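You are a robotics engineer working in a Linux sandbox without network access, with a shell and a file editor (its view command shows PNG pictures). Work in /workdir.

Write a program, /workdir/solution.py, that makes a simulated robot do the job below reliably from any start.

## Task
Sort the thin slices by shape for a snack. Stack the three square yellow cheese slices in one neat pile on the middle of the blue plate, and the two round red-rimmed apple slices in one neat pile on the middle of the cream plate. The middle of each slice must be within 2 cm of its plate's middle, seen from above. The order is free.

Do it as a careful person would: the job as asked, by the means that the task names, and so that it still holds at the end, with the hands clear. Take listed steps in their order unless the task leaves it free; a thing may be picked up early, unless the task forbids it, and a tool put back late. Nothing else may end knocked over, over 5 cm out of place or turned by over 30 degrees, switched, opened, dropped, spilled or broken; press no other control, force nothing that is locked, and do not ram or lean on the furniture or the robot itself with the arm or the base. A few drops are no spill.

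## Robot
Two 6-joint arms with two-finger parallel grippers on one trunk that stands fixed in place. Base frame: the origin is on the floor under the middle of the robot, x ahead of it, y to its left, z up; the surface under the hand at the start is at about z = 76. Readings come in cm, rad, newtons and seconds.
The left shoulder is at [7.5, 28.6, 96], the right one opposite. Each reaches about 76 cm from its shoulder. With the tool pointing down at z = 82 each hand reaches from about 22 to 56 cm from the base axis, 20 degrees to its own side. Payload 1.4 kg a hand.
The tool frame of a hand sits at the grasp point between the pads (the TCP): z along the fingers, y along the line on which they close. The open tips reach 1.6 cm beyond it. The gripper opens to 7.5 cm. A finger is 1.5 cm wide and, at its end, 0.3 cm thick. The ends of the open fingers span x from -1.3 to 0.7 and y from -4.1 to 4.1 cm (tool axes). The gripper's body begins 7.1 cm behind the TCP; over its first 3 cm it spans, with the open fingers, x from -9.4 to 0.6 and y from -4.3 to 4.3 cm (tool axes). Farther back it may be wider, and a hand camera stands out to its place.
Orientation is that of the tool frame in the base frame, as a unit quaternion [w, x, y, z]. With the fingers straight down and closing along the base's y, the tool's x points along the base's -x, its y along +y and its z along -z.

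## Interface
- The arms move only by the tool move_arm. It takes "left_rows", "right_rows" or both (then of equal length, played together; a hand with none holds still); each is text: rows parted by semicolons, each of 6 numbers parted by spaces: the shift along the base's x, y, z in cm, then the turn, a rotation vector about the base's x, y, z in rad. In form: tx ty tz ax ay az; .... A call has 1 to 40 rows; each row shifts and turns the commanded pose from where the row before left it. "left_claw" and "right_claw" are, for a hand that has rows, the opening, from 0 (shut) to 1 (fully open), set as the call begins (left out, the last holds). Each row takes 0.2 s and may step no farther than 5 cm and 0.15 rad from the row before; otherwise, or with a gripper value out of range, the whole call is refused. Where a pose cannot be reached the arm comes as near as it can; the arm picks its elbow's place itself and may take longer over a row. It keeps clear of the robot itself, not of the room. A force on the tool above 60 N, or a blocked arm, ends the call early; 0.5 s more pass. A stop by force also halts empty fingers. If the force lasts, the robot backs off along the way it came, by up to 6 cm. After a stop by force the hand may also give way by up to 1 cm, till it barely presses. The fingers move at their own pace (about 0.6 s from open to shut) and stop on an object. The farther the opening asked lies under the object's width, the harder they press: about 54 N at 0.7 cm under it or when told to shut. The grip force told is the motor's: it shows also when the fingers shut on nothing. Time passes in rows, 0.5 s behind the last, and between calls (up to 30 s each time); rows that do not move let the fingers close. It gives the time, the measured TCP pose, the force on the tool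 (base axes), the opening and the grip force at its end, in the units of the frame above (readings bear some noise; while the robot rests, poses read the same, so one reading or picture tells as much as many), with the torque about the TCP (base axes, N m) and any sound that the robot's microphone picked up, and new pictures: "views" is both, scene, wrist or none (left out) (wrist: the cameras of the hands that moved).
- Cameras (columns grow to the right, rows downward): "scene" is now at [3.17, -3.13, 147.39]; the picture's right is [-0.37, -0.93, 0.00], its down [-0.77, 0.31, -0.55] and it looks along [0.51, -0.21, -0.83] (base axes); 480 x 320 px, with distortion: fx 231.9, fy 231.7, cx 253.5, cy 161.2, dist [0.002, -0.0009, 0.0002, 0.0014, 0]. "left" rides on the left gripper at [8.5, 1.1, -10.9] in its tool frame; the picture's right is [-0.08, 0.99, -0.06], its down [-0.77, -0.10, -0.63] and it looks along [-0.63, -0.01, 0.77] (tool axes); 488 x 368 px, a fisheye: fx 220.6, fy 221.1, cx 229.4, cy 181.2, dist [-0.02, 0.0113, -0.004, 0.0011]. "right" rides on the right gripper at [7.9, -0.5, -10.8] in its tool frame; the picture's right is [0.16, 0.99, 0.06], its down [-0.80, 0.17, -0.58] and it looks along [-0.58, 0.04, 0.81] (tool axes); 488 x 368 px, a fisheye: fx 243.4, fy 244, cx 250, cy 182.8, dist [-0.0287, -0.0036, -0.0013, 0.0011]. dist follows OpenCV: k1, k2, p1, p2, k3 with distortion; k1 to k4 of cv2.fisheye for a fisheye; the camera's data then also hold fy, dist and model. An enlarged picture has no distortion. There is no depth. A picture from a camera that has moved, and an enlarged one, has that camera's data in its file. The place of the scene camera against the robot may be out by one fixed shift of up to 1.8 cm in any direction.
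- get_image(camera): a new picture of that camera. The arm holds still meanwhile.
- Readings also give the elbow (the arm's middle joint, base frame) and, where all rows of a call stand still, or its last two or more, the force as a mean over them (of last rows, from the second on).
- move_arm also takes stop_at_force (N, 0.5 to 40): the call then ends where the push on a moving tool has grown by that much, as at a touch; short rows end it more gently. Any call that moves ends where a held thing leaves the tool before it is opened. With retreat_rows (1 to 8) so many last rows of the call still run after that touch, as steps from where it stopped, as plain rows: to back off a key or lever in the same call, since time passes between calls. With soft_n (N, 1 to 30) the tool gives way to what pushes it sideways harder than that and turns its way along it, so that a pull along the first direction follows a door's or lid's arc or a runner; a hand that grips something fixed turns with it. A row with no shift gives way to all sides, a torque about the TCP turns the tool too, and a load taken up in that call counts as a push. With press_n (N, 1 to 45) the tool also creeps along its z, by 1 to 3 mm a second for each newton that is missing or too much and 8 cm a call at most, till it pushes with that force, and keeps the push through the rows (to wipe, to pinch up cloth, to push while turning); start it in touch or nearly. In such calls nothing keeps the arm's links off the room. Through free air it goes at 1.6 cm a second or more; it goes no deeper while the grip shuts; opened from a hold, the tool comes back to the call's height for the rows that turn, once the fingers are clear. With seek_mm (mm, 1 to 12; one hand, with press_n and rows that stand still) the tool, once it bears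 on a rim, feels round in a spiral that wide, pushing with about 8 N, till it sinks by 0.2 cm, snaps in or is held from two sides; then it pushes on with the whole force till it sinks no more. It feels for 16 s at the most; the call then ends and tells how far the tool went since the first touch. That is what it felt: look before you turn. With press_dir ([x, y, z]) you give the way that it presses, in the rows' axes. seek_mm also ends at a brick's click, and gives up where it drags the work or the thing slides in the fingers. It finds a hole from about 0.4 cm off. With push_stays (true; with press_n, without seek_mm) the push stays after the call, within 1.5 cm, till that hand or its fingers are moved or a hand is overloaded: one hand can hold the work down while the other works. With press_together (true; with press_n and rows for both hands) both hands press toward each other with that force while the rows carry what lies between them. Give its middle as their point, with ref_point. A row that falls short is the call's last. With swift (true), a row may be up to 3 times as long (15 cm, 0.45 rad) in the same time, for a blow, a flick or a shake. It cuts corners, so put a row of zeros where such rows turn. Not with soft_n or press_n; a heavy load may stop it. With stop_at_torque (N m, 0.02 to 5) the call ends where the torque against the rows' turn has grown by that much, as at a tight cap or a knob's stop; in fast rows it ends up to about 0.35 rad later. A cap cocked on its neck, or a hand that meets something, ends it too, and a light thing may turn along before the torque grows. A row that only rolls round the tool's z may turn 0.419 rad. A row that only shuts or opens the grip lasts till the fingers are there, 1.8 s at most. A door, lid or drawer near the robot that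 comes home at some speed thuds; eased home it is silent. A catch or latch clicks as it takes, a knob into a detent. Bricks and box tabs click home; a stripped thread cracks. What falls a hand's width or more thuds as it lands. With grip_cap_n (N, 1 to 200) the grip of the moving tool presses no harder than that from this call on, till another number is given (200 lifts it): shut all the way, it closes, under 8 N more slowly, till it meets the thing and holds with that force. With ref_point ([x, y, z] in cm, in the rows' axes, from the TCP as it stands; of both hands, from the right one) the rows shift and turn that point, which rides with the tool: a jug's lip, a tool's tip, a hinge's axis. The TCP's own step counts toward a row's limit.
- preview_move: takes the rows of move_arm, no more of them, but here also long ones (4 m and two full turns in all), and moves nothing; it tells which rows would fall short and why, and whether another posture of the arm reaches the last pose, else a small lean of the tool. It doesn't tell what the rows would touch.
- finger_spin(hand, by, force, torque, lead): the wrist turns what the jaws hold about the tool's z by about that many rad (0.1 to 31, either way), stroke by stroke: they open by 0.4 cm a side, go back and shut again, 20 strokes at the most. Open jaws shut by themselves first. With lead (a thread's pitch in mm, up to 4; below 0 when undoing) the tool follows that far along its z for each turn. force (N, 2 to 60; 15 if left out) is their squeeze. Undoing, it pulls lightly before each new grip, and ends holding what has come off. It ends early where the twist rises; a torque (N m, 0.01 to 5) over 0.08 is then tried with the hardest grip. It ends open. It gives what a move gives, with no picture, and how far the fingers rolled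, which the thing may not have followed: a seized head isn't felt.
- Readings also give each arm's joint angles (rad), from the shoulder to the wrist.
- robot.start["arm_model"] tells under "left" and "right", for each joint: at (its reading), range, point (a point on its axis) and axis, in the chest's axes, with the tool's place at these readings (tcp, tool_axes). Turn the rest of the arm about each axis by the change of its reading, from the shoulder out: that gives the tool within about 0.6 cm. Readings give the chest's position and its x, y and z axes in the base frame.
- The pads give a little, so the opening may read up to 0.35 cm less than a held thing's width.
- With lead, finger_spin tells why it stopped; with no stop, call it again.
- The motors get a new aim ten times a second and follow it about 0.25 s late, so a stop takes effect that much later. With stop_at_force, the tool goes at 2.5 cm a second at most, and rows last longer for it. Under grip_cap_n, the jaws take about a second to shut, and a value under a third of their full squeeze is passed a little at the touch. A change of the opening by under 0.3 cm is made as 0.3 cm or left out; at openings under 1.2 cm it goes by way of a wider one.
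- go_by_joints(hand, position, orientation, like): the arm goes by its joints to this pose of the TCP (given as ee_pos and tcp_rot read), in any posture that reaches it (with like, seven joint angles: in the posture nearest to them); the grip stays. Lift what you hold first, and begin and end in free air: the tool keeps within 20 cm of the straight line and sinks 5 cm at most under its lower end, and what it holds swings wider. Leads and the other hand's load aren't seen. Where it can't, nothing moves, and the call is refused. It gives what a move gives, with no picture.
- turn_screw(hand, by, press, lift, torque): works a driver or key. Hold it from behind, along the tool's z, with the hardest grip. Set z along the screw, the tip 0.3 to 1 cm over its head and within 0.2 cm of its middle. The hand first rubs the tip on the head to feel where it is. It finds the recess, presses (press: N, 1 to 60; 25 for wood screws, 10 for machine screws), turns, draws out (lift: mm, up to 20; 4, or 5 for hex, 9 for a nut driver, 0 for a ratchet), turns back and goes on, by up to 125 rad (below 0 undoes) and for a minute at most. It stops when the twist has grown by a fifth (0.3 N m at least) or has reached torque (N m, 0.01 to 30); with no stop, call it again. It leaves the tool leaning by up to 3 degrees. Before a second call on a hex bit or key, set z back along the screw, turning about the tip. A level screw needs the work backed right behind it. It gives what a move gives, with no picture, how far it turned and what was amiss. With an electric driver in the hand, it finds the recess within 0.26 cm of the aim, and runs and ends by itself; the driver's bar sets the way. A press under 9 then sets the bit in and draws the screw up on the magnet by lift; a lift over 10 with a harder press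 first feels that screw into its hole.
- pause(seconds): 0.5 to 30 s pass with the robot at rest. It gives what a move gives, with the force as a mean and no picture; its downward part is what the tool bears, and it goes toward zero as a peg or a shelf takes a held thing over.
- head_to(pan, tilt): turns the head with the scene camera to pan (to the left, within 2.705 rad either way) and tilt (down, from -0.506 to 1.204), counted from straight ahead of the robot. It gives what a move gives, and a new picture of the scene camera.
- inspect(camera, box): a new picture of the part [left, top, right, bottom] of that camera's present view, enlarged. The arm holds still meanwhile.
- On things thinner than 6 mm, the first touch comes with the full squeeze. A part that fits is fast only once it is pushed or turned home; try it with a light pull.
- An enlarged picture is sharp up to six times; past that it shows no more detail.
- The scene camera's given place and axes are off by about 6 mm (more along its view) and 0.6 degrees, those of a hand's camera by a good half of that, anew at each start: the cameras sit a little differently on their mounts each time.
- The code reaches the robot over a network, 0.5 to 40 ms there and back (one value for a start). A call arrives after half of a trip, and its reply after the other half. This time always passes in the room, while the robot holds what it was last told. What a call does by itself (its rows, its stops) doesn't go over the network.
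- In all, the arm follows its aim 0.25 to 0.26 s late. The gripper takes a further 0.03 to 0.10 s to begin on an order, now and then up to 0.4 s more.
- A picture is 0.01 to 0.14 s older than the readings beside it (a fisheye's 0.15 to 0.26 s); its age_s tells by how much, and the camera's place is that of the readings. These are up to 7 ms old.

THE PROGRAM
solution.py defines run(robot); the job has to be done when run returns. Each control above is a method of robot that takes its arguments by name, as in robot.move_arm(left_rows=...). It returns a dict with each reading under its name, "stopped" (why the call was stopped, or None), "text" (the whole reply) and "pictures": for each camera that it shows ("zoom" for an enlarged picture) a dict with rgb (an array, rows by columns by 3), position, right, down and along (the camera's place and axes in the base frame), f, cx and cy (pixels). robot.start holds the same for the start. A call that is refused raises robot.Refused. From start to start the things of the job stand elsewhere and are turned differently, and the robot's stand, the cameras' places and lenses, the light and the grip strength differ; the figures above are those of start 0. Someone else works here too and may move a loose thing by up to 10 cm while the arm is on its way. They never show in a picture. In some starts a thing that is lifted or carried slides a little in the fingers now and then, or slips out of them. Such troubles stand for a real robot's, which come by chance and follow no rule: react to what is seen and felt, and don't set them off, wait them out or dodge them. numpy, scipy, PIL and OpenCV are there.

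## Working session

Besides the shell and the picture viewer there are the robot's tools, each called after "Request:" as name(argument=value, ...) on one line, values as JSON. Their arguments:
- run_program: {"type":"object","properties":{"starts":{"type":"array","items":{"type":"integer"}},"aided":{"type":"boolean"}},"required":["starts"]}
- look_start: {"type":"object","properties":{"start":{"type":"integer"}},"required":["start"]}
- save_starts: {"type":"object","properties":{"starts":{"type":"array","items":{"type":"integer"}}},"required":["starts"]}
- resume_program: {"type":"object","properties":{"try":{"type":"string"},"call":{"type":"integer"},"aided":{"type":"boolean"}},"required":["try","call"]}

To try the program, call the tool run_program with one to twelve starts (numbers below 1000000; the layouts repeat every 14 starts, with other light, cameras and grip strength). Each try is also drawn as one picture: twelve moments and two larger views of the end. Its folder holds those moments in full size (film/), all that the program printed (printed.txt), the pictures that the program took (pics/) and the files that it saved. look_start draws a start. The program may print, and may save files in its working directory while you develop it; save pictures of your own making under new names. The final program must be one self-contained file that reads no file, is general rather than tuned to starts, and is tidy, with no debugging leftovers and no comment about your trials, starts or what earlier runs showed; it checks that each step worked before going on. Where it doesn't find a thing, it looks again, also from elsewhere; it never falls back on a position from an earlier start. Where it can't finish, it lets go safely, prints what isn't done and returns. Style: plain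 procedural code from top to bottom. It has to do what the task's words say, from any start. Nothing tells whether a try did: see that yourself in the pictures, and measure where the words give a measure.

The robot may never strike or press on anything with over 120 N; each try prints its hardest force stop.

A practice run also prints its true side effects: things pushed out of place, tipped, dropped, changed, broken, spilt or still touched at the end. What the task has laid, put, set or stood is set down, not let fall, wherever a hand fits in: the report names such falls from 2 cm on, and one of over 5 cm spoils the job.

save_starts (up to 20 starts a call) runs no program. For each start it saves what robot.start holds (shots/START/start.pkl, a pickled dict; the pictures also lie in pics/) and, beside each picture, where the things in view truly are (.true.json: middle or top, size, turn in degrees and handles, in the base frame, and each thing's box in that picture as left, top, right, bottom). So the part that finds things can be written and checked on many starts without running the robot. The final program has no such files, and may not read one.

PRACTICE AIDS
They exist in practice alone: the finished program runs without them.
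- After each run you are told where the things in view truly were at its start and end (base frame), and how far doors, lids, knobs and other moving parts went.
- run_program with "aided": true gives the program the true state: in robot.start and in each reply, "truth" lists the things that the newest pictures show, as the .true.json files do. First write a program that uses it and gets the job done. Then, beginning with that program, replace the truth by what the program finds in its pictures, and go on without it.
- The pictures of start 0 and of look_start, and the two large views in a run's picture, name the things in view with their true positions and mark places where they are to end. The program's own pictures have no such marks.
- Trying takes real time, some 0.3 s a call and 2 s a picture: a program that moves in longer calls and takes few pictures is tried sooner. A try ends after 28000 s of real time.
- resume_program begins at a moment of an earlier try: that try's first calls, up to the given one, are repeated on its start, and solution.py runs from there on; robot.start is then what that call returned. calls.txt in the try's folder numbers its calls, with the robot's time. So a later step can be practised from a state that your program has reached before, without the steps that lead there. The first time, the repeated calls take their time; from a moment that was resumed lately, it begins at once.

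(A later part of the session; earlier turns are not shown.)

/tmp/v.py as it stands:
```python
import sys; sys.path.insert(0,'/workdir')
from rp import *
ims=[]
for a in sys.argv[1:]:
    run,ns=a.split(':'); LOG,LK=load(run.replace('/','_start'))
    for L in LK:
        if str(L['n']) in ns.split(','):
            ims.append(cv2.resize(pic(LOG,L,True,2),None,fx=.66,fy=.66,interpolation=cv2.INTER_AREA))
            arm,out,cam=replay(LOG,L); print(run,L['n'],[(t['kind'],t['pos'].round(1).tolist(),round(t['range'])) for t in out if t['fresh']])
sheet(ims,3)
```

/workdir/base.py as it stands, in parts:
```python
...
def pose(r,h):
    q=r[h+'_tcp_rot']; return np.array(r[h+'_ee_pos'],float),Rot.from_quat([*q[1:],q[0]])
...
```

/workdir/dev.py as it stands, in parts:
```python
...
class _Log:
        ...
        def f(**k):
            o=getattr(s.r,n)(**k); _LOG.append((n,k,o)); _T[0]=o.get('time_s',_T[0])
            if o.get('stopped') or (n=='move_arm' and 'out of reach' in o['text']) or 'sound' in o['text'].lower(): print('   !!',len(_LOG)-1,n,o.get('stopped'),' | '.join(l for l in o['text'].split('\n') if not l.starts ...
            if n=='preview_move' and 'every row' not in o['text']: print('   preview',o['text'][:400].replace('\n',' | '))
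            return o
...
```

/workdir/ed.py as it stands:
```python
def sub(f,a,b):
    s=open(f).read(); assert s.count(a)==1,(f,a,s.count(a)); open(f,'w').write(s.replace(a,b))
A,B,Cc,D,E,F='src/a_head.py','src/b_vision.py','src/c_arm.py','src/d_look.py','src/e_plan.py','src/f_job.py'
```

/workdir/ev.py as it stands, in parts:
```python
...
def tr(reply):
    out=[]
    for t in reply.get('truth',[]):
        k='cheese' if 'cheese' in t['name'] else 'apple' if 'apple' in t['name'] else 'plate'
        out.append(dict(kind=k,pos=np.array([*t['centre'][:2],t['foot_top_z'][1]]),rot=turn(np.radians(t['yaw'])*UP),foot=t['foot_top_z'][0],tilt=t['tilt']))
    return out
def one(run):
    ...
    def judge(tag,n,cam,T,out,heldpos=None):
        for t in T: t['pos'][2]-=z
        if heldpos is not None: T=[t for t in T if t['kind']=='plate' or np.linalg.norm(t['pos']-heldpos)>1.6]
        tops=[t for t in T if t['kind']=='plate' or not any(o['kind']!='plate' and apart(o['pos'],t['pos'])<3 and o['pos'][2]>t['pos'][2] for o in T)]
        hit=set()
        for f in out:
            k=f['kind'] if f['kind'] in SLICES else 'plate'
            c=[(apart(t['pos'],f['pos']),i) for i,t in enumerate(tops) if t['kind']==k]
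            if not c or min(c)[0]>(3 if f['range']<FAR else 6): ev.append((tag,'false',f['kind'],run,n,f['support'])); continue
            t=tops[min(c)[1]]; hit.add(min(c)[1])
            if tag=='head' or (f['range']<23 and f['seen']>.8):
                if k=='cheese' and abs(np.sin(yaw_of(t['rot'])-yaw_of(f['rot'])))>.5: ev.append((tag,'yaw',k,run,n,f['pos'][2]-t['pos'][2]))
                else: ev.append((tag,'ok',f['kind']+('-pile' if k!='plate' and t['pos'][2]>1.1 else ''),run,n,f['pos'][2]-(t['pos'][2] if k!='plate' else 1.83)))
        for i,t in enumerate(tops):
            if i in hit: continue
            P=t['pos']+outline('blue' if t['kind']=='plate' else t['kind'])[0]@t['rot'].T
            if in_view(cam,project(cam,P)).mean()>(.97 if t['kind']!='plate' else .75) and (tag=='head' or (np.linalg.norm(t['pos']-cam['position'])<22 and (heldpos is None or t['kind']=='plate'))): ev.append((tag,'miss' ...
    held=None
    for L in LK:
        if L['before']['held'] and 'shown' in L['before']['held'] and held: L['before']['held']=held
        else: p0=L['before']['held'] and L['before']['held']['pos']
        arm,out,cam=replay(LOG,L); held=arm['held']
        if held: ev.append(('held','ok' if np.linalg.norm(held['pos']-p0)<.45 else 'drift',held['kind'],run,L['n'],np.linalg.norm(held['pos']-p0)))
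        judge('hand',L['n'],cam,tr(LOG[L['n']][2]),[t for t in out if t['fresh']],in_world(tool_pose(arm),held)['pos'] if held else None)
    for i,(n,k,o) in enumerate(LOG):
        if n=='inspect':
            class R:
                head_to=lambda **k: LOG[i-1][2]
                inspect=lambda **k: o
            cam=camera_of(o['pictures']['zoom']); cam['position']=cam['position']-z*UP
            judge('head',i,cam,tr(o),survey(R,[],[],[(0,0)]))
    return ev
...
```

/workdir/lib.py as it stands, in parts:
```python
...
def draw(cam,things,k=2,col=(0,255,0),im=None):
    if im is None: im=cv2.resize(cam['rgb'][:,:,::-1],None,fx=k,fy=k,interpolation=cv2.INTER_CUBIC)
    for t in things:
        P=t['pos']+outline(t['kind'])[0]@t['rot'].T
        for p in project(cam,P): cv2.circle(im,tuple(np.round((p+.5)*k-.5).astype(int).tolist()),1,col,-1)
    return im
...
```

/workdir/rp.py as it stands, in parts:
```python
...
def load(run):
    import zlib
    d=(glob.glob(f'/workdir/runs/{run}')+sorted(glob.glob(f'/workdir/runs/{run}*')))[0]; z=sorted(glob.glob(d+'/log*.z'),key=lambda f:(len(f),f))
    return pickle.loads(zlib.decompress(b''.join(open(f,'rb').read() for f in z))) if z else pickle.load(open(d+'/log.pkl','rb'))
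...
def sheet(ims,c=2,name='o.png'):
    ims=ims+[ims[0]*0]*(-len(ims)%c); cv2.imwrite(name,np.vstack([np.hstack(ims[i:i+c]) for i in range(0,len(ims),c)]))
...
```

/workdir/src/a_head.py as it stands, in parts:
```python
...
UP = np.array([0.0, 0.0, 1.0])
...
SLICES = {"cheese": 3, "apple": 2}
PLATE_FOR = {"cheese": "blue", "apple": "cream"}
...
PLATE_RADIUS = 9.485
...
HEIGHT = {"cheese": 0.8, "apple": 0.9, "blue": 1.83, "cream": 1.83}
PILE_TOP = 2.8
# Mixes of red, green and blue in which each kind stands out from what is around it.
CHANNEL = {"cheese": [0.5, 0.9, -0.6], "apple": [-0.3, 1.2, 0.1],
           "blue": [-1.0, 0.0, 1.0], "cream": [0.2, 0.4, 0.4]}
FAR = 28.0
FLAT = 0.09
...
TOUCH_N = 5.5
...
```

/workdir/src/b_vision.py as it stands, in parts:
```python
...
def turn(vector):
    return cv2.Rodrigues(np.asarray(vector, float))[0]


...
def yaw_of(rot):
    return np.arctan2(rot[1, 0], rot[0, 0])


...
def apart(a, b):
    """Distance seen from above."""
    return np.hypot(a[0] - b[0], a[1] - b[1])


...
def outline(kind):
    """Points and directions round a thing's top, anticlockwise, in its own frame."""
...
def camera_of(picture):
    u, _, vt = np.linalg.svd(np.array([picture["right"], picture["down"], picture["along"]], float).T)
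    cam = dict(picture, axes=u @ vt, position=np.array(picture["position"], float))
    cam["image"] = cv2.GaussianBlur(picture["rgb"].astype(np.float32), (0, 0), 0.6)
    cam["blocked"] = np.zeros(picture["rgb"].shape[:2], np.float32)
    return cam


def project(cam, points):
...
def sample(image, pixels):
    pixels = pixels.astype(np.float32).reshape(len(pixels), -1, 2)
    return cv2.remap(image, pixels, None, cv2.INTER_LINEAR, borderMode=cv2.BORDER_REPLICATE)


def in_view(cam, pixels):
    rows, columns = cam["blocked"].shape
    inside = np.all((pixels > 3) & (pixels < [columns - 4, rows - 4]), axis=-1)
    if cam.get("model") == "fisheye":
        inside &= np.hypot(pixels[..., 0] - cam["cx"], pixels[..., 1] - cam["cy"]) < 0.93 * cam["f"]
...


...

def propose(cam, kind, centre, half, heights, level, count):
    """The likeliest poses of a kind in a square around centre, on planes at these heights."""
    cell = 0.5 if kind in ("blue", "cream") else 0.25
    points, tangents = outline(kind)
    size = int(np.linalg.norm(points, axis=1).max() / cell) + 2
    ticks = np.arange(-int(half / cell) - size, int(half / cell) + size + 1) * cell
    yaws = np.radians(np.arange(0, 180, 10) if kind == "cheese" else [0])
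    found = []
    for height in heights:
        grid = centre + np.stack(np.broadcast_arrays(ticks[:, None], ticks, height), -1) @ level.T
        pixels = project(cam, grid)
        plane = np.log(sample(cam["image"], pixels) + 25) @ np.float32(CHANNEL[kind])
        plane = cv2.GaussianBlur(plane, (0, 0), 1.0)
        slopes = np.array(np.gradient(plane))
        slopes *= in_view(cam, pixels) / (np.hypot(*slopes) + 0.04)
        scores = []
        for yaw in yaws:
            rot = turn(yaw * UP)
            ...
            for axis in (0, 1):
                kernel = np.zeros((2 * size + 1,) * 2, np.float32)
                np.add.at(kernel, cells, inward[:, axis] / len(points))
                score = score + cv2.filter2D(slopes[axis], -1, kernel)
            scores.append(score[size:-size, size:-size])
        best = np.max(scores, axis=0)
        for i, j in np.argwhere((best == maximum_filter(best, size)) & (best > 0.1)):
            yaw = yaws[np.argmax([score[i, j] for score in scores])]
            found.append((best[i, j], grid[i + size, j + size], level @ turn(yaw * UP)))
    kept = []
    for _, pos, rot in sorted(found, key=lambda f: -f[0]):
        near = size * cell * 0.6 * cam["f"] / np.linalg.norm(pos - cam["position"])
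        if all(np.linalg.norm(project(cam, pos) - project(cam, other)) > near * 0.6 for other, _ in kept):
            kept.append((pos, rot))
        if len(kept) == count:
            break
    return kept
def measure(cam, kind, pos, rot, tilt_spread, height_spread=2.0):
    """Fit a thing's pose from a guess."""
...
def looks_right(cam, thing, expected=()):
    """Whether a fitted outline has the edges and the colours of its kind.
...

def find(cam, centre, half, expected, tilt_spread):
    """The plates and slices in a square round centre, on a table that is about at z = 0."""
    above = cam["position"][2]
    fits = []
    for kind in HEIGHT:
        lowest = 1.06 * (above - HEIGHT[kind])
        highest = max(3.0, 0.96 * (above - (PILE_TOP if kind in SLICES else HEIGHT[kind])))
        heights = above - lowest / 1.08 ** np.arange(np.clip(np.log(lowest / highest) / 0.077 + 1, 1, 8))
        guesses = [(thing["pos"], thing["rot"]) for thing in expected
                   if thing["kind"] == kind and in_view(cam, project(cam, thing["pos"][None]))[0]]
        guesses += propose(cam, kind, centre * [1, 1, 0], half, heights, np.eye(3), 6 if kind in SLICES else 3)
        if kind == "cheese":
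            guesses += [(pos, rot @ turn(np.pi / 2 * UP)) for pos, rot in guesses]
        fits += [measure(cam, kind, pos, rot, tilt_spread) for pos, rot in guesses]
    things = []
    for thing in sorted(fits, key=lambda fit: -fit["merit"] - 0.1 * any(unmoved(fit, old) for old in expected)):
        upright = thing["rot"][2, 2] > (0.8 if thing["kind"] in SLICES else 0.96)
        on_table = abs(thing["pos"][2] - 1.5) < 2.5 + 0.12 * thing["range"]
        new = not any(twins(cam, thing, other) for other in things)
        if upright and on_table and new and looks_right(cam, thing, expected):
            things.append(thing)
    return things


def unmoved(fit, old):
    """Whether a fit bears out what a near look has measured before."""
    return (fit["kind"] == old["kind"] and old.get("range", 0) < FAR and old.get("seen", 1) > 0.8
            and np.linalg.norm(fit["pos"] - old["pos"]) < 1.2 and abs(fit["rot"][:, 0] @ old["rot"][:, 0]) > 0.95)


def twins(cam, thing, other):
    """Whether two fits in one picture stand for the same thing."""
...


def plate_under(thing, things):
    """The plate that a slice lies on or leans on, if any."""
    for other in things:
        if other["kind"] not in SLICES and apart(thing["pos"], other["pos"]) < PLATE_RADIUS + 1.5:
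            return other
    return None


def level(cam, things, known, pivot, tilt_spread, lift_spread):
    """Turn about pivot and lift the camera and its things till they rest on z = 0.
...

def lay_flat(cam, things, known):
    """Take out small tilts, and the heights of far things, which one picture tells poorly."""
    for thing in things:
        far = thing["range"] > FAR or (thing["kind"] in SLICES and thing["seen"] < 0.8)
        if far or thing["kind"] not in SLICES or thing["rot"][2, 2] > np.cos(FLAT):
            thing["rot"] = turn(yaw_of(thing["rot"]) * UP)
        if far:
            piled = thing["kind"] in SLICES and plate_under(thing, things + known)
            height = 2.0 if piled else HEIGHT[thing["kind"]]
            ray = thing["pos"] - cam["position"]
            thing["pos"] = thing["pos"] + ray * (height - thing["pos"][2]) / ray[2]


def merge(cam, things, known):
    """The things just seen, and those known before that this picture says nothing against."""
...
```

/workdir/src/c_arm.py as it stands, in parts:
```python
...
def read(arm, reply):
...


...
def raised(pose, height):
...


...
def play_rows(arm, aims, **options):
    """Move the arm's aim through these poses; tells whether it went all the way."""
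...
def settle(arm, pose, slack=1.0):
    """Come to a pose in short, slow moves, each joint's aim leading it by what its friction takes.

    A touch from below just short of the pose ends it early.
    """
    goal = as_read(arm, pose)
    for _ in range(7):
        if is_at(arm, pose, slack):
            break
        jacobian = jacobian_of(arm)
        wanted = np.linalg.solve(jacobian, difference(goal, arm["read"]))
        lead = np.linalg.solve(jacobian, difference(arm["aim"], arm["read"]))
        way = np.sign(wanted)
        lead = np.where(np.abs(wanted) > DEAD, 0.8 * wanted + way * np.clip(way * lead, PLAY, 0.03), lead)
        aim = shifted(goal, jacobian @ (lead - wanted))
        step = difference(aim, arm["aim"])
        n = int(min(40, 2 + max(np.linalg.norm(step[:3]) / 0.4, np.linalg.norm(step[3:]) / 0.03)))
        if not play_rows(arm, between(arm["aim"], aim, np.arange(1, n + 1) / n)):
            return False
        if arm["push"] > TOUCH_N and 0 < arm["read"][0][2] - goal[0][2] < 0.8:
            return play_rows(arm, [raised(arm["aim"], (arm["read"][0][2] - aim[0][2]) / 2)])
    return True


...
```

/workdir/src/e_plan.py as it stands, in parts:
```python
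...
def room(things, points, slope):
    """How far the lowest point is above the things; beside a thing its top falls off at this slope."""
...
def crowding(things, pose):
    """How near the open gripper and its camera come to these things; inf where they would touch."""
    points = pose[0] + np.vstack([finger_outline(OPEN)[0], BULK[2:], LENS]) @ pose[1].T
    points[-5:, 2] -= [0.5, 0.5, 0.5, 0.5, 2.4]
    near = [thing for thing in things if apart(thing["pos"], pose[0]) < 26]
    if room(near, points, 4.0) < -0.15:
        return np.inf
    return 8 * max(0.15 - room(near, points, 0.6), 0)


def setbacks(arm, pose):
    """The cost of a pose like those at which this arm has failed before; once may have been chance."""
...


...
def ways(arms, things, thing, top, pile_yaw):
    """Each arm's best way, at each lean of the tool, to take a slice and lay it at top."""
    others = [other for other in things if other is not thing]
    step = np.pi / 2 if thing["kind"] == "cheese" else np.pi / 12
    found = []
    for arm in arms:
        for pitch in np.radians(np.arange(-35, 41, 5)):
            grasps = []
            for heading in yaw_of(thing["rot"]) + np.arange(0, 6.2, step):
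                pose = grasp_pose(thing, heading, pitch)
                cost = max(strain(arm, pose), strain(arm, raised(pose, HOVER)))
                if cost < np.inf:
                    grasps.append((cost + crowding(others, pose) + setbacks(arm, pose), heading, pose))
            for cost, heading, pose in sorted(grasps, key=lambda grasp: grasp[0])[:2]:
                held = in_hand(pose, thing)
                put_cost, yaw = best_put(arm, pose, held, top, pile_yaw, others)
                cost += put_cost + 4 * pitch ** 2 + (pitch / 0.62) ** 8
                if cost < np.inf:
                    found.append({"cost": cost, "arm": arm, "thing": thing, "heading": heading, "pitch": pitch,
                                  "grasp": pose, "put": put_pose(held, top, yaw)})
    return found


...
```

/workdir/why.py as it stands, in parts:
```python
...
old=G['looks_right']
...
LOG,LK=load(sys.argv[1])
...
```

View /workdir/o.png

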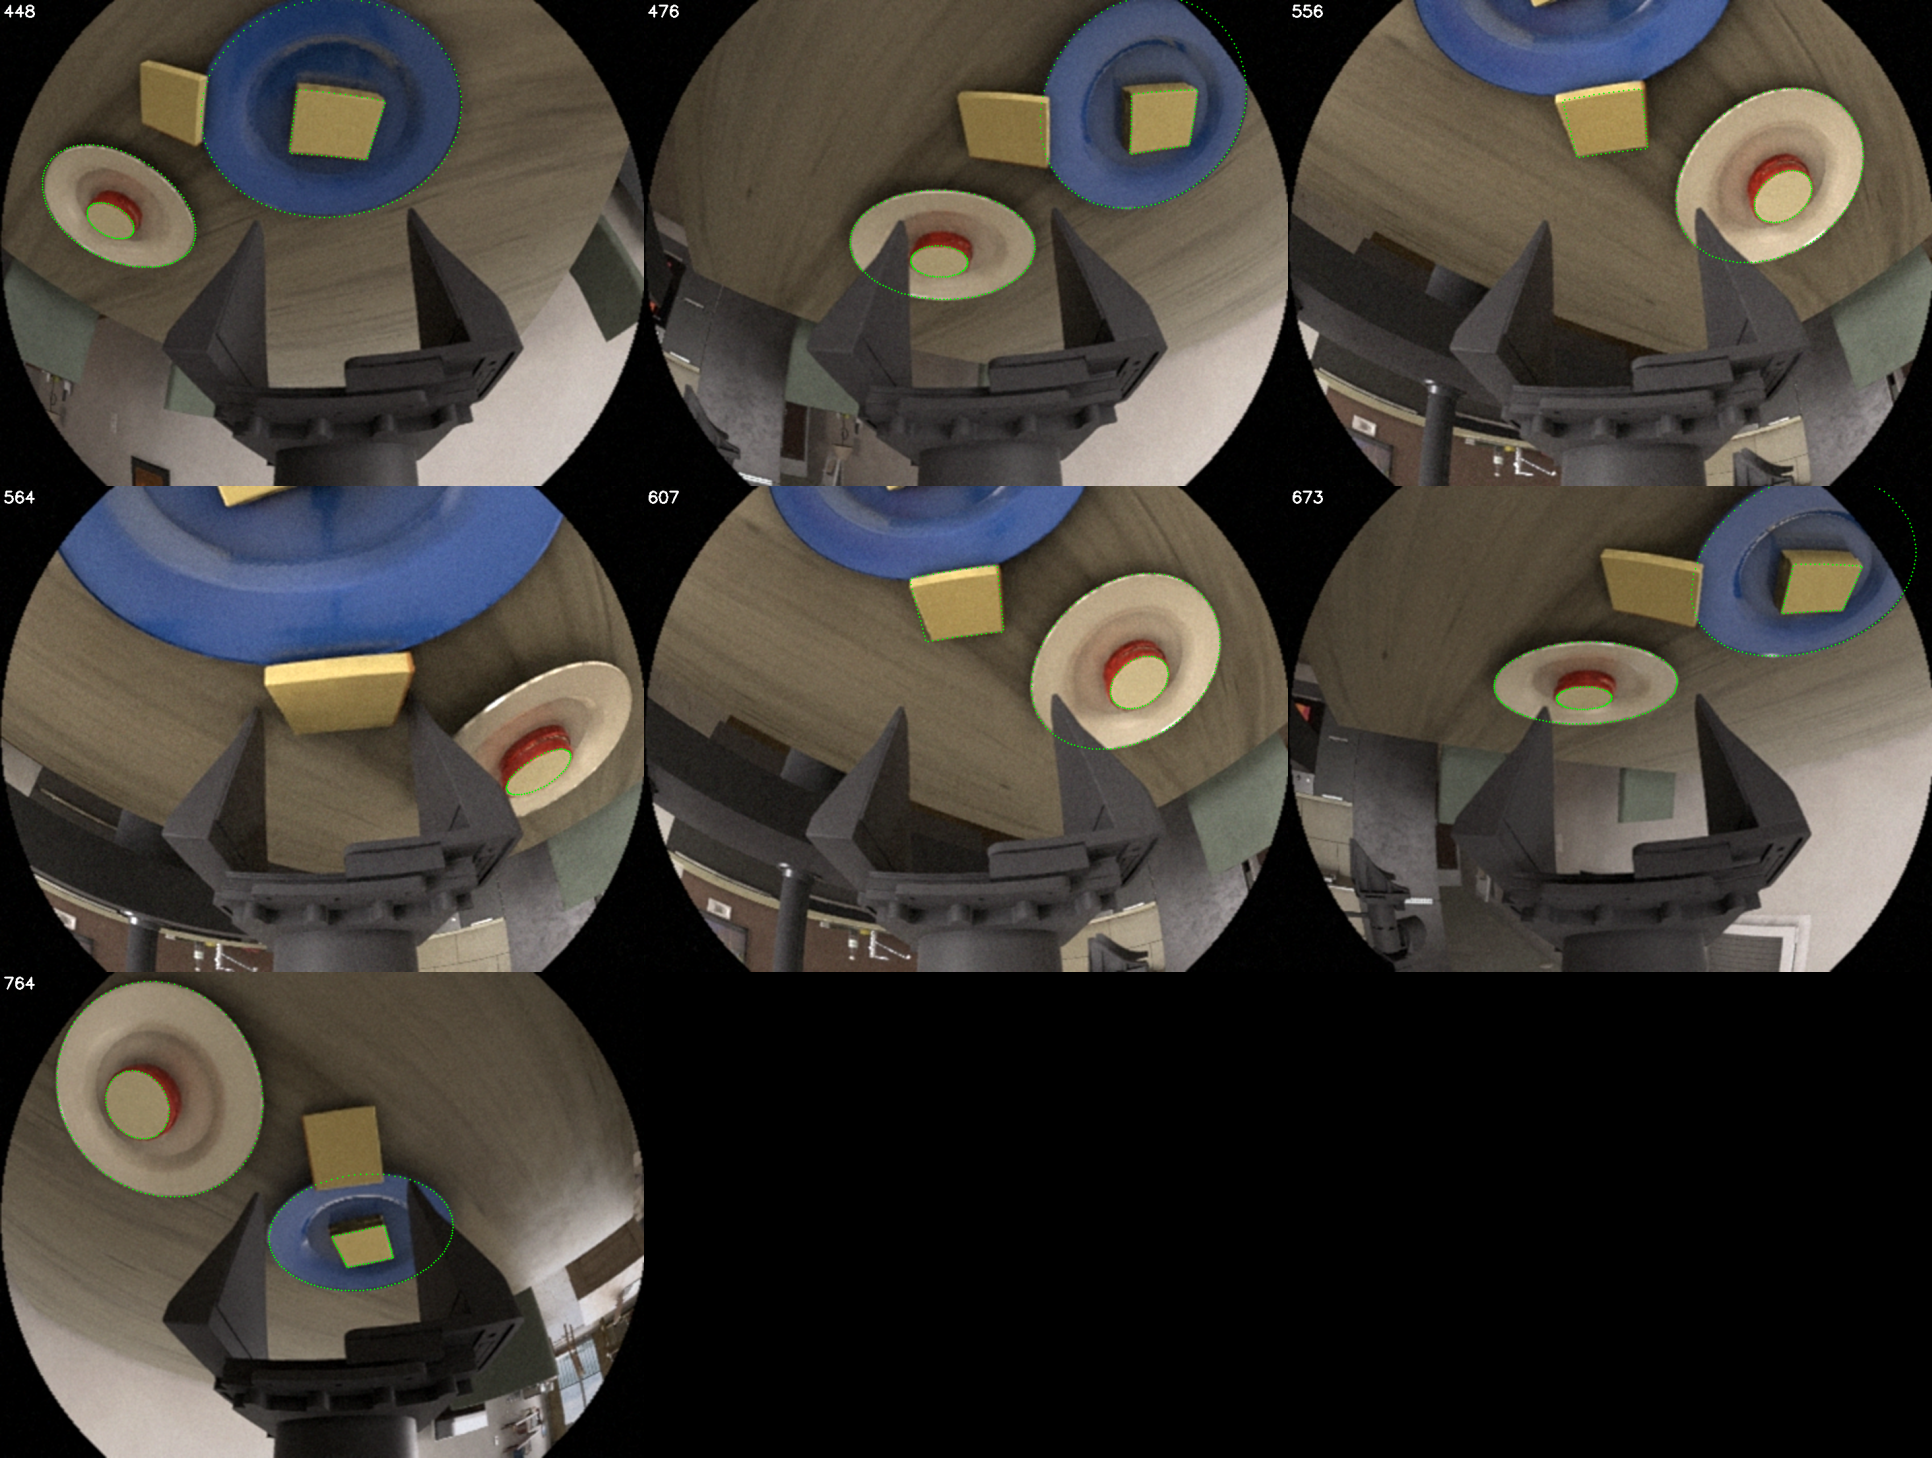

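```bash
cd /workdir && python3 - <<'E'
from ed import *
sub(A,'''PILE_TOP = 2.8
''','''PILE_TOP = 2.8
# A slice that has slipped onto a plate's rim lies this high, and slopes up or down toward the outside.
RIM_TOP = 2.2
RIM_SLOPES = (0.25, -0.42)
''')
sub(B,'''def propose(cam, kind, centre, half, heights, level, count):
    """The likeliest poses of a kind in a square around centre, on planes at these heights."""''','''def propose(cam, kind, centre, half, heights, axes, count):
    """The likeliest poses of a kind in a square around centre, on planes at these heights in these axes."""''')
sub(B,"-1) @ level.T","-1) @ axes.T")
sub(B,"level @ turn(yaw * UP)","axes @ turn(yaw * UP)")
s=open(B).read(); i=s.index('def find(cam'); j=s.index('def unmoved')
s=s[:i]+'''def guesses_for(cam, kind, centre, half, known):
    """Poses worth fitting: where the kind is known to be, where it shows lying flat, and leaning on a rim there."""
    above = cam["position"][2]
    lowest = 1.06 * (above - HEIGHT[kind])
    highest = max(3.0, 0.96 * (above - (PILE_TOP if kind in SLICES else HEIGHT[kind])))
    heights = above - lowest / 1.08 ** np.arange(np.clip(np.log(lowest / highest) / 0.077 + 1, 1, 8))
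    guesses = [(thing["pos"], thing["rot"]) for thing in known
               if thing["kind"] == kind and in_view(cam, project(cam, thing["pos"][None]))[0]]
    for pos, rot in propose(cam, kind, centre * [1, 1, 0], half, heights, np.eye(3), 6 if kind in SLICES else 3):
        guesses.append((pos, rot))
        pos = seen_at(cam, pos, RIM_TOP)
        plate = plate_under({"pos": pos}, known)
        if kind in SLICES and plate and apart(pos, plate["pos"]) > 3.5:
            hinge = np.cross(pos - plate["pos"], UP) / apart(pos, plate["pos"])
            for slope in RIM_SLOPES[:1 + int(apart(pos, plate["pos"]) > 8)]:
                guesses += propose(cam, kind, pos, 2.0, (-0.6, 0, 0.6), turn(slope * hinge), 1)
    return guesses + [(pos, rot @ turn(np.pi / 2 * UP)) for pos, rot in guesses if kind == "cheese"]


def find(cam, centre, half, expected, tilt_spread):
    """The plates and slices in a square round centre, on a table that is about at z = 0."""
    things = []
    for kinds in (PLATE_FOR.values(), SLICES):
        fits = [measure(cam, kind, pos, rot, tilt_spread)
                for kind in kinds for pos, rot in guesses_for(cam, kind, centre, half, things + expected)]
        for fit in fits:
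            fit["merit"] += 0.1 * any(unmoved(fit, old) for old in expected) - 0.06 * is_leaning(fit)
        for thing in sorted(fits, key=lambda fit: -fit["merit"]):
            upright = thing["rot"][2, 2] > (0.8 if thing["kind"] in SLICES else 0.96)
            on_table = abs(thing["pos"][2] - 1.5) < 2.5 + 0.12 * thing["range"]
            new = not any(twins(cam, thing, other) for other in things)
            if upright and on_table and new and looks_right(cam, thing, expected):
                things.append(thing)
    return things


def seen_at(cam, point, height):
    """The point at this height that the camera sees in line with the given one."""
    ray = point - cam["position"]
    return point + ray * (height - point[2]) / ray[2]


def is_leaning(thing):
    return thing["rot"][2, 2] < np.cos(2 * FLAT)


'''+s[j:]
open(B,'w').write(s)
sub(B,"< PLATE_RADIUS + 1.5:","< PLATE_RADIUS + 2.9:")
sub(B,'''        if far or thing["kind"] not in SLICES or thing["rot"][2, 2] > np.cos(FLAT):
            thing["rot"] = turn(yaw_of(thing["rot"]) * UP)
        if far:
            piled = thing["kind"] in SLICES and plate_under(thing, things + known)
            height = 2.0 if piled else HEIGHT[thing["kind"]]
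            ray = thing["pos"] - cam["position"]
            thing["pos"] = thing["pos"] + ray * (height - thing["pos"][2]) / ray[2]
''','''        if thing["kind"] not in SLICES or thing["rot"][2, 2] > np.cos(2 * FLAT if far else FLAT):
            thing["rot"] = turn(yaw_of(thing["rot"]) * UP)
        if far:
            on_plate = thing["kind"] in SLICES and plate_under(thing, things + known)
            thing["pos"] = seen_at(cam, thing["pos"], RIM_TOP if on_plate else HEIGHT[thing["kind"]])
''')
sub(D,'''    lay_flat(cam, things, known)
    return merge(cam, things, known)
''','''    lay_flat(cam, things, known)
    return merge(cam, [thing for thing in things if thing["pos"][2] > 0.15], known)
''')
sub(Cc,'''    A touch from below just short of the pose ends it early.
''','''    A touch from below ends it early, and counts as getting there only if it comes just short of the pose.
''')
sub(Cc,'''        if arm["push"] > TOUCH_N and 0 < arm["read"][0][2] - goal[0][2] < 0.8:
            return play_rows(arm, [raised(arm["aim"], (arm["read"][0][2] - aim[0][2]) / 2)])
''','''        short = arm["read"][0][2] - goal[0][2]
        if short > 0 and arm["push"] > TOUCH_N * (1 if short < 0.8 else 2.5):
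            return play_rows(arm, [raised(arm["aim"], (arm["read"][0][2] - aim[0][2]) / 2)]) and short < 0.8
''')
sub(E,'''    if room(near, points, 4.0) < -0.15:
''','''    if room(near, points, 4.0) < -0.15 or points[:-5, 2].min() < -0.4:
''')
sub(E,'''                    grasps.append((cost + crowding(others, pose) + setbacks(arm, pose), heading, pose))
''','''                    crowded = min(crowding(others, pose), 15 if thing["range"] > FAR else np.inf)
                    grasps.append((cost + crowded + setbacks(arm, pose), heading, pose))
''')
sub(E,'''    """Each arm's best way, at each lean of the tool, to take a slice and lay it at top."""''','''    """Each arm's best way, at each lean of the tool, to take a slice and lay it at top.

    Only a near look can rule out a grasp for want of room.
    """''')
s=open('ev.py').read()
s=s.replace("f['kind']+('-pile' if k!='plate' and t['pos'][2]>1.1 else ''),run,n,f['pos'][2]-(t['pos'][2] if k!='plate' else 1.83)))","f['kind']+('-lean' if t['tilt']>6 else '-pile' if k!='plate' and t['pos'][2]>1.1 else ''),run,n,f['pos'][2]-(t['pos'][2] if k!='plate' else 1.83)))\n                dt=np.degrees(np.arccos(min(1,f['rot'][2,2])))-t['tilt']\n                if abs(dt)>7: ev.append((tag,'tilt',k,run,n,dt))")
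s=s.replace("pos=np.array([*t['centre'][:2],t['foot_top_z'][1]])","pos=np.array([*t['centre'][:2],t['foot_top_z'][1] if t['tilt']<3 else t['centre'][2]+.4])")
s=s.replace("    for L in LK:\n","    for L in LK:\n        if run=='019_start17' and 680<L['n']<900: continue\n").replace("if n=='inspect':","if n=='inspect' and not (run=='019_start17' and 530<i<980):")
open('ev.py','w').write(s)
E
time OMP_NUM_THREADS=1 python3 ev.py 019 018
```

```text
('hand', 'false', 'cheese') 20 019/16:337(0.81) 019/16:403(0.78) 019/16:467(0.84) 019/16:467(0.80) 019/16:477(0.89) 019/16:546(0.84) 019/16:546(0.91) 019/17:118(0.78) 019/17:421(0.91) 018/11:134(0.78) 018/11:161(0.73) 018/12:182(0.91) 018/12:188(0.91) 018/13:99(0.97) 018/13:102(1.00) 018/13:189(0.94) 018/13:189(0.77) 018/8:43(0.92) 018/8:56(0.85) 018/8:59(0.91)
     out 018/8:56(-0.69)
('hand', 'ok', 'apple') 113 mean -0.01 sd 0.09 min -0.69 max 0.16
     out 019/14:95(-0.37) 019/14:99(-0.43)
('hand', 'ok', 'apple-lean') 18 mean -0.10 sd 0.12 min -0.43 max 0.05
     out 
('hand', 'ok', 'apple-pile') 36 mean -0.10 sd 0.06 min -0.24 max 0.03
     out 
('hand', 'ok', 'blue') 61 mean 0.02 sd 0.04 min -0.09 max 0.09
     out 019/16:533(-0.36) 019/17:957(-0.54) 019/17:965(-0.54) 019/17:971(-0.52) 018/9:168(-0.65)
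('hand', 'ok', 'cheese') 202 mean -0.02 sd 0.11 min -0.65 max 0.31
     out 019/17:448(-0.37) 019/17:924(0.58)
('hand', 'ok', 'cheese-lean') 22 mean 0.01 sd 0.21 min -0.37 max 0.58
     out 018/12:214(0.59) 018/13:171(0.71) 018/9:332(0.72)
('hand', 'ok', 'cheese-pile') 40 mean 0.16 sd 0.17 min -0.09 max 0.72
     out 
('hand', 'ok', 'cream') 60 mean -0.03 sd 0.03 min -0.10 max 0.03
('hand', 'tilt', 'cheese') 2 019/15:90(-10.05) 019/15:94(-9.61)
('hand', 'yaw', 'cheese') 7 019/14:99(0.62) 019/15:85(-0.34) 019/15:90(0.29) 019/15:94(0.38) 019/17:564(-0.36) 018/11:280(-0.07) 018/11:294(0.11)
('head', 'miss', 'apple') 22 019/14:43(1.40) 019/14:47(1.40) 019/14:86(1.40) 019/14:88(2.20) 019/14:90(1.40) 019/14:92(1.40) 019/14:102(1.40) 019/14:106(1.40) 019/14:108(1.40) 019/17:185(1.40) 019/17:187(1.40) 019/17:189(1.40) 019/17:191(1.40) 019/17:234(1.40) 019/17:236(1.40) 019/17:238(1.40) 019/17:240(1.40) 019/17:280(1.40) 019/17:284(1.40) 019/17:286(1.40) 019/17:334(1.40) 019/17:340(1.40)
('head', 'miss', 'cheese') 21 019/16:449(1.30) 019/16:453(1.30) 019/17:79(0.80) 019/17:187(0.80) 019/17:236(0.80) 019/17:240(2.10) 019/17:280(2.10) 019/17:282(2.10) 019/17:334(2.10) 019/17:336(0.80) 019/17:386(2.10) 019/17:388(0.80) 019/17:439(2.10) 019/17:441(2.10) 019/17:521(2.10) 018/11:285(2.90) 018/11:287(2.90) 018/11:289(2.90) 018/11:291(2.90) 018/9:337(2.10) 018/9:343(2.10)
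('head', 'ok', 'apple') 77 mean 0.00 sd 0.00 min -0.00 max 0.00
('head', 'ok', 'apple-lean') 14 mean 0.11 sd 0.24 min -0.20 max 0.40
('head', 'ok', 'apple-pile') 104 mean 0.10 sd 0.41 min -1.40 max 0.80
('head', 'ok', 'blue') 147 mean 0.00 sd 0.00 min 0.00 max 0.00
('head', 'ok', 'cheese') 230 mean -0.00 sd 0.00 min -0.00 max 0.00
('head', 'ok', 'cheese-lean') 16 mean -0.06 sd 0.53 min -1.10 max 0.30
('head', 'ok', 'cheese-pile') 73 mean 0.32 sd 0.61 min -1.30 max 0.90
('head', 'ok', 'cream') 150 mean 0.00 sd 0.00 min 0.00 max 0.00
('head', 'tilt', 'apple') 3 019/16:83(-9.00) 019/16:87(-9.00) 019/16:89(-9.00)
('head', 'tilt', 'cheese') 5 019/15:76(-24.00) 019/15:118(-24.00) 019/15:120(-24.00) 019/15:122(-24.00) 019/15:124(-24.00)
('head', 'yaw', 'cheese') 14 019/15:76(-0.20) 019/15:118(-0.20) 019/15:120(-0.20) 019/15:122(-0.20) 019/15:124(-0.20) 019/16:455(-0.00) 018/12:104(0.00) 018/6:4(0.00) 018/6:19(0.00) 018/6:66(0.00) 018/6:105(0.00) 018/6:147(0.00) 018/6:190(0.00) 018/6:232(0.00)
('held', 'ok', 'apple') 87 mean 0.00 sd 0.00 min 0.00 max 0.00
('held', 'ok', 'cheese') 108 mean 0.00 sd 0.00 min 0.00 max 0.00
real	6m22.319s
user	11m31.426s
sys	0m1.465s
```

```bash
cd /workdir && cat > hv.py <<'E'
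from rp import *
import lib
G=lib.__dict__; old=G['looks_right']; om=G['measure']; FITS=[]
def m(*a):
    f=om(*a); FITS.append(dict(f)); return f
G['measure']=m
ims=[]
for a in sys.argv[1:]:
    run,ns=a.split(':'); LOG,LK=load(run.replace('/','_start'))
    for i in map(int,ns.split(',')):
        o=LOG[i][2]; cam=camera_of(o['pictures']['zoom']); cam['position']=cam['position']-76*UP
        centre = cam["position"] - cam["axes"][:, 2] * cam["position"][2] / cam["axes"][2, 2]
        FITS.clear(); T=find(cam,centre,42,[],.02); print(run,i,cam['rgb'].shape)
        for thing in FITS:
            kind=thing['kind']
            if thing['support']>.55 and kind in SLICES and plate_under(thing,T):
                arms = outline(kind)[0] @ thing["rot"].T
                pixels = project(cam, thing["pos"] + arms[:, None] * np.c_[[0.5, 0.75, 0.85, 1.0, 1.04, 1.08, 1.15]])
                rings = np.log(sample(cam["image"], pixels) + 10)[in_view(cam, pixels).all(axis=1)]
                inside = np.median(rings[:, 2], axis=0)
                yellow = (inside[0] + inside[1]) / 2 - inside[2]
                red_rim = np.median((rings[:, 3:6, 0] - rings[:, 3:6, 1]).max(axis=1)) - (inside[0] - inside[1])
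                ev=np.percentile(np.ptp(rings[:, :2] - inside, axis=2), 70)
                print('   ',old(cam,thing),kind,thing['pos'],'yaw %.0f tilt %.0f sup %.2f merit %.2f yel %.2f red %.2f even %.2f'%(np.degrees(yaw_of(thing['rot']))%180,np.degrees(np.arccos(thing['rot'][2,2])),thing['support'],thing['merit'],yellow,red_rim,ev))
        k=1500/cam['rgb'].shape[1]
        im=draw(cam,T,k); c=np.mean([project(cam,t['pos']) for t in T if t['kind'] not in SLICES],0)*k
        im=cv2.getRectSubPix(im,(950,520),tuple(map(float,c+[0,20]))); cv2.putText(im,f'{run} {i}',(5,25),0,.8,(255,255,255),2); ims.append(im)
sheet(ims,2,'o2.png')
E
python3 hv.py 019/14:43 019/17:185,280,439 019/15:76 019/16:449; python3 /tmp/v.py 019/16:337,467,546 018/12:182 019/17:564,957 019/15:85,90 018/13:189
```

```text
019/14 43 (320, 480, 3)
    False cheese [ 54.22 -20.02  -3.24] yaw 123 tilt 0 sup 0.58 merit 0.45 yel 0.37 red 0.16 even 0.01
    False cheese [ 46.73 -23.8    1.66] yaw 55 tilt 14 sup 0.56 merit 0.41 yel 0.24 red 0.03 even 0.02
    False apple [ 53.73 -19.99  -2.67] yaw 178 tilt 0 sup 0.70 merit 0.53 yel 0.37 red 0.23 even 0.01
019/17 185 (320, 480, 3)
    True cheese [50.14 14.23  2.63] yaw 60 tilt 0 sup 1.00 merit 0.92 yel 0.42 red -0.01 even 0.03
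    False apple [ 52.97 -10.09  -2.66] yaw 3 tilt 0 sup 0.58 merit 0.53 yel 0.25 red 0.13 even 0.01
019/17 280 (320, 480, 3)
    False cheese [ 53.59 -10.45  -3.03] yaw 50 tilt 0 sup 0.73 merit 0.48 yel 0.25 red 0.07 even 0.01
    False cheese [ 44.14 -12.33   2.07] yaw 29 tilt 0 sup 0.56 merit 0.44 yel 0.16 red 0.03 even 0.04
    False cheese [47.12 13.37  7.57] yaw 150 tilt 0 sup 0.61 merit 0.55 yel 0.41 red -0.03 even 0.04
    False cheese [45.46 -4.99  2.41] yaw 44 tilt 0 sup 0.58 merit 0.52 yel 0.32 red -0.03 even 0.16
    False cheese [46.35 -5.34  1.52] yaw 42 tilt 14 sup 0.62 merit 0.50 yel 0.27 red 0.13 even 0.02
    False cheese [ 53.64 -10.21  -3.31] yaw 140 tilt 0 sup 0.59 merit 0.45 yel 0.25 red 0.08 even 0.01
    False apple [ 53.11 -10.27  -2.59] yaw 3 tilt 0 sup 0.67 merit 0.52 yel 0.25 red 0.11 even 0.01
    False apple [49.44 -5.96 -3.36] yaw 180 tilt 0 sup 0.72 merit 0.49 yel 0.26 red 0.25 even 0.01
    True apple [46.16 -5.4   1.9 ] yaw 180 tilt 14 sup 1.00 merit 0.95 yel 0.27 red 0.25 even 0.02
019/17 439 (320, 480, 3)
    True cheese [48.32 13.78  5.86] yaw 61 tilt 0 sup 0.95 merit 0.68 yel 0.40 red -0.00 even 0.05
    True cheese [43.43  4.82  2.75] yaw 52 tilt 24 sup 0.98 merit 0.87 yel 0.45 red -0.01 even 0.02
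    False cheese [ 49.21 -16.02  -3.14] yaw 54 tilt 0 sup 0.56 merit 0.43 yel 0.14 red 0.03 even 0.06
    True cheese [46.52 13.62  7.91] yaw 149 tilt 0 sup 0.86 merit 0.69 yel 0.43 red -0.03 even 0.02
    False cheese [44.36  5.55  2.51] yaw 138 tilt 14 sup 0.59 merit 0.47 yel 0.46 red -0.01 even 0.02
    True cheese [43.63  4.74  1.69] yaw 143 tilt 24 sup 0.78 merit 0.59 yel 0.45 red 0.00 even 0.02
    True apple [50.06 -9.86  2.31] yaw 180 tilt 0 sup 1.00 merit 0.98 yel 0.24 red 0.18 even 0.01
    False apple [43.28  4.9   2.81] yaw 1 tilt 24 sup 0.56 merit 0.45 yel 0.47 red -0.00 even 0.01
019/15 76 (320, 480, 3)
    True cheese [38.72 18.84  2.76] yaw 8 tilt 0 sup 1.00 merit 0.93 yel 0.39 red 0.06 even 0.02
    False cheese [38.72 18.86  2.64] yaw 9 tilt 14 sup 0.67 merit 0.56 yel 0.39 red 0.06 even 0.02
    True cheese [38.67 18.85  2.78] yaw 89 tilt 24 sup 1.00 merit 0.97 yel 0.39 red 0.06 even 0.03
    False cheese [39.23 18.67  2.51] yaw 99 tilt 0 sup 0.58 merit 0.54 yel 0.39 red 0.02 even 0.02
    False cheese [38.45 19.14  2.55] yaw 4 tilt 24 sup 0.61 merit 0.60 yel 0.39 red 0.06 even 0.02
    True apple [ 50.94 -10.79   1.9 ] yaw 180 tilt 0 sup 1.00 merit 0.97 yel 0.29 red 0.22 even 0.01
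019/16 449 (320, 480, 3)
    False cheese [54.6   5.53  7.15] yaw 151 tilt 0 sup 0.72 merit 0.70 yel 0.49 red -0.03 even 0.05
    False cheese [ 51.39 -16.95   2.41] yaw 124 tilt 0 sup 0.56 merit 0.42 yel 0.31 red 0.12 even 0.01
    False cheese [ 51.52 -17.16   2.39] yaw 29 tilt 0 sup 0.59 merit 0.46 yel 0.30 red 0.10 even 0.01
    True apple [ 50.88 -16.77   3.15] yaw 1 tilt 0 sup 1.00 merit 0.91 yel 0.31 red 0.21 even 0.01
019/16 337 [('blue', [58.0, 6.0, 1.8], 15), ('cream', [50.2, -15.5, 1.8], 32), ('cheese', [56.4, 5.5, 1.2], 15), ('cheese', [45.0, -8.2, 2.2], 29)]
019/16 467 [('cream', [49.8, -16.0, 1.8], 36), ('cheese', [58.4, 5.8, 1.2], 28), ('cheese', [45.9, 11.1, 0.8], 15), ('apple', [49.8, -16.3, 2.2], 38), ('cheese', [45.9, -6.2, 2.2], 30), ('cheese', [42.1, -8.5, 2.2], 32)]
019/16 546 [('cream', [50.4, -17.2, 1.8], 38), ('blue', [58.5, 5.4, 1.8], 34), ('cheese', [34.1, 1.5, 0.7], 15), ('cheese', [57.0, 5.8, 2.2], 33), ('cheese', [51.7, 7.7, 2.2], 31), ('cheese', [42.7, -9.3, 2.2], 29), ('apple', [50.7, -17.8, 2.2], 39)]
018/12 182 [('cream', [55.7, -20.5, 1.8], 31), ('cheese', [39.6, -27.8, 0.8], 15), ('cheese', [41.6, -7.1, 2.2], 37), ('apple', [56.7, -20.8, 2.2], 33)]
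019/17 564 [('apple', [50.3, -9.0, 2.2], 24), ('cheese', [43.7, 5.3, 1.5], 14)]
019/17 957 [('blue', [49.7, 14.4, 1.8], 28), ('cheese', [41.6, 7.0, 0.3], 21), ('cheese', [49.9, 14.7, 2.2], 29), ('apple', [47.6, -8.2, 2.2], 22)]
019/15 85 [('apple', [24.5, 16.2, 0.9], 15), ('cheese', [39.1, 19.1, 2.1], 22)]
019/15 90 [('apple', [24.4, 16.2, 0.9], 14), ('cheese', [37.8, 17.5, 2.7], 19)]
018/13 189 [('cheese', [31.6, -25.3, 0.8], 15), ('apple', [51.2, -14.6, 2.2], 29), ('cheese', [43.6, -18.4, 1.1], 24), ('cheese', [39.5, -15.1, 1.9], 19)]
```

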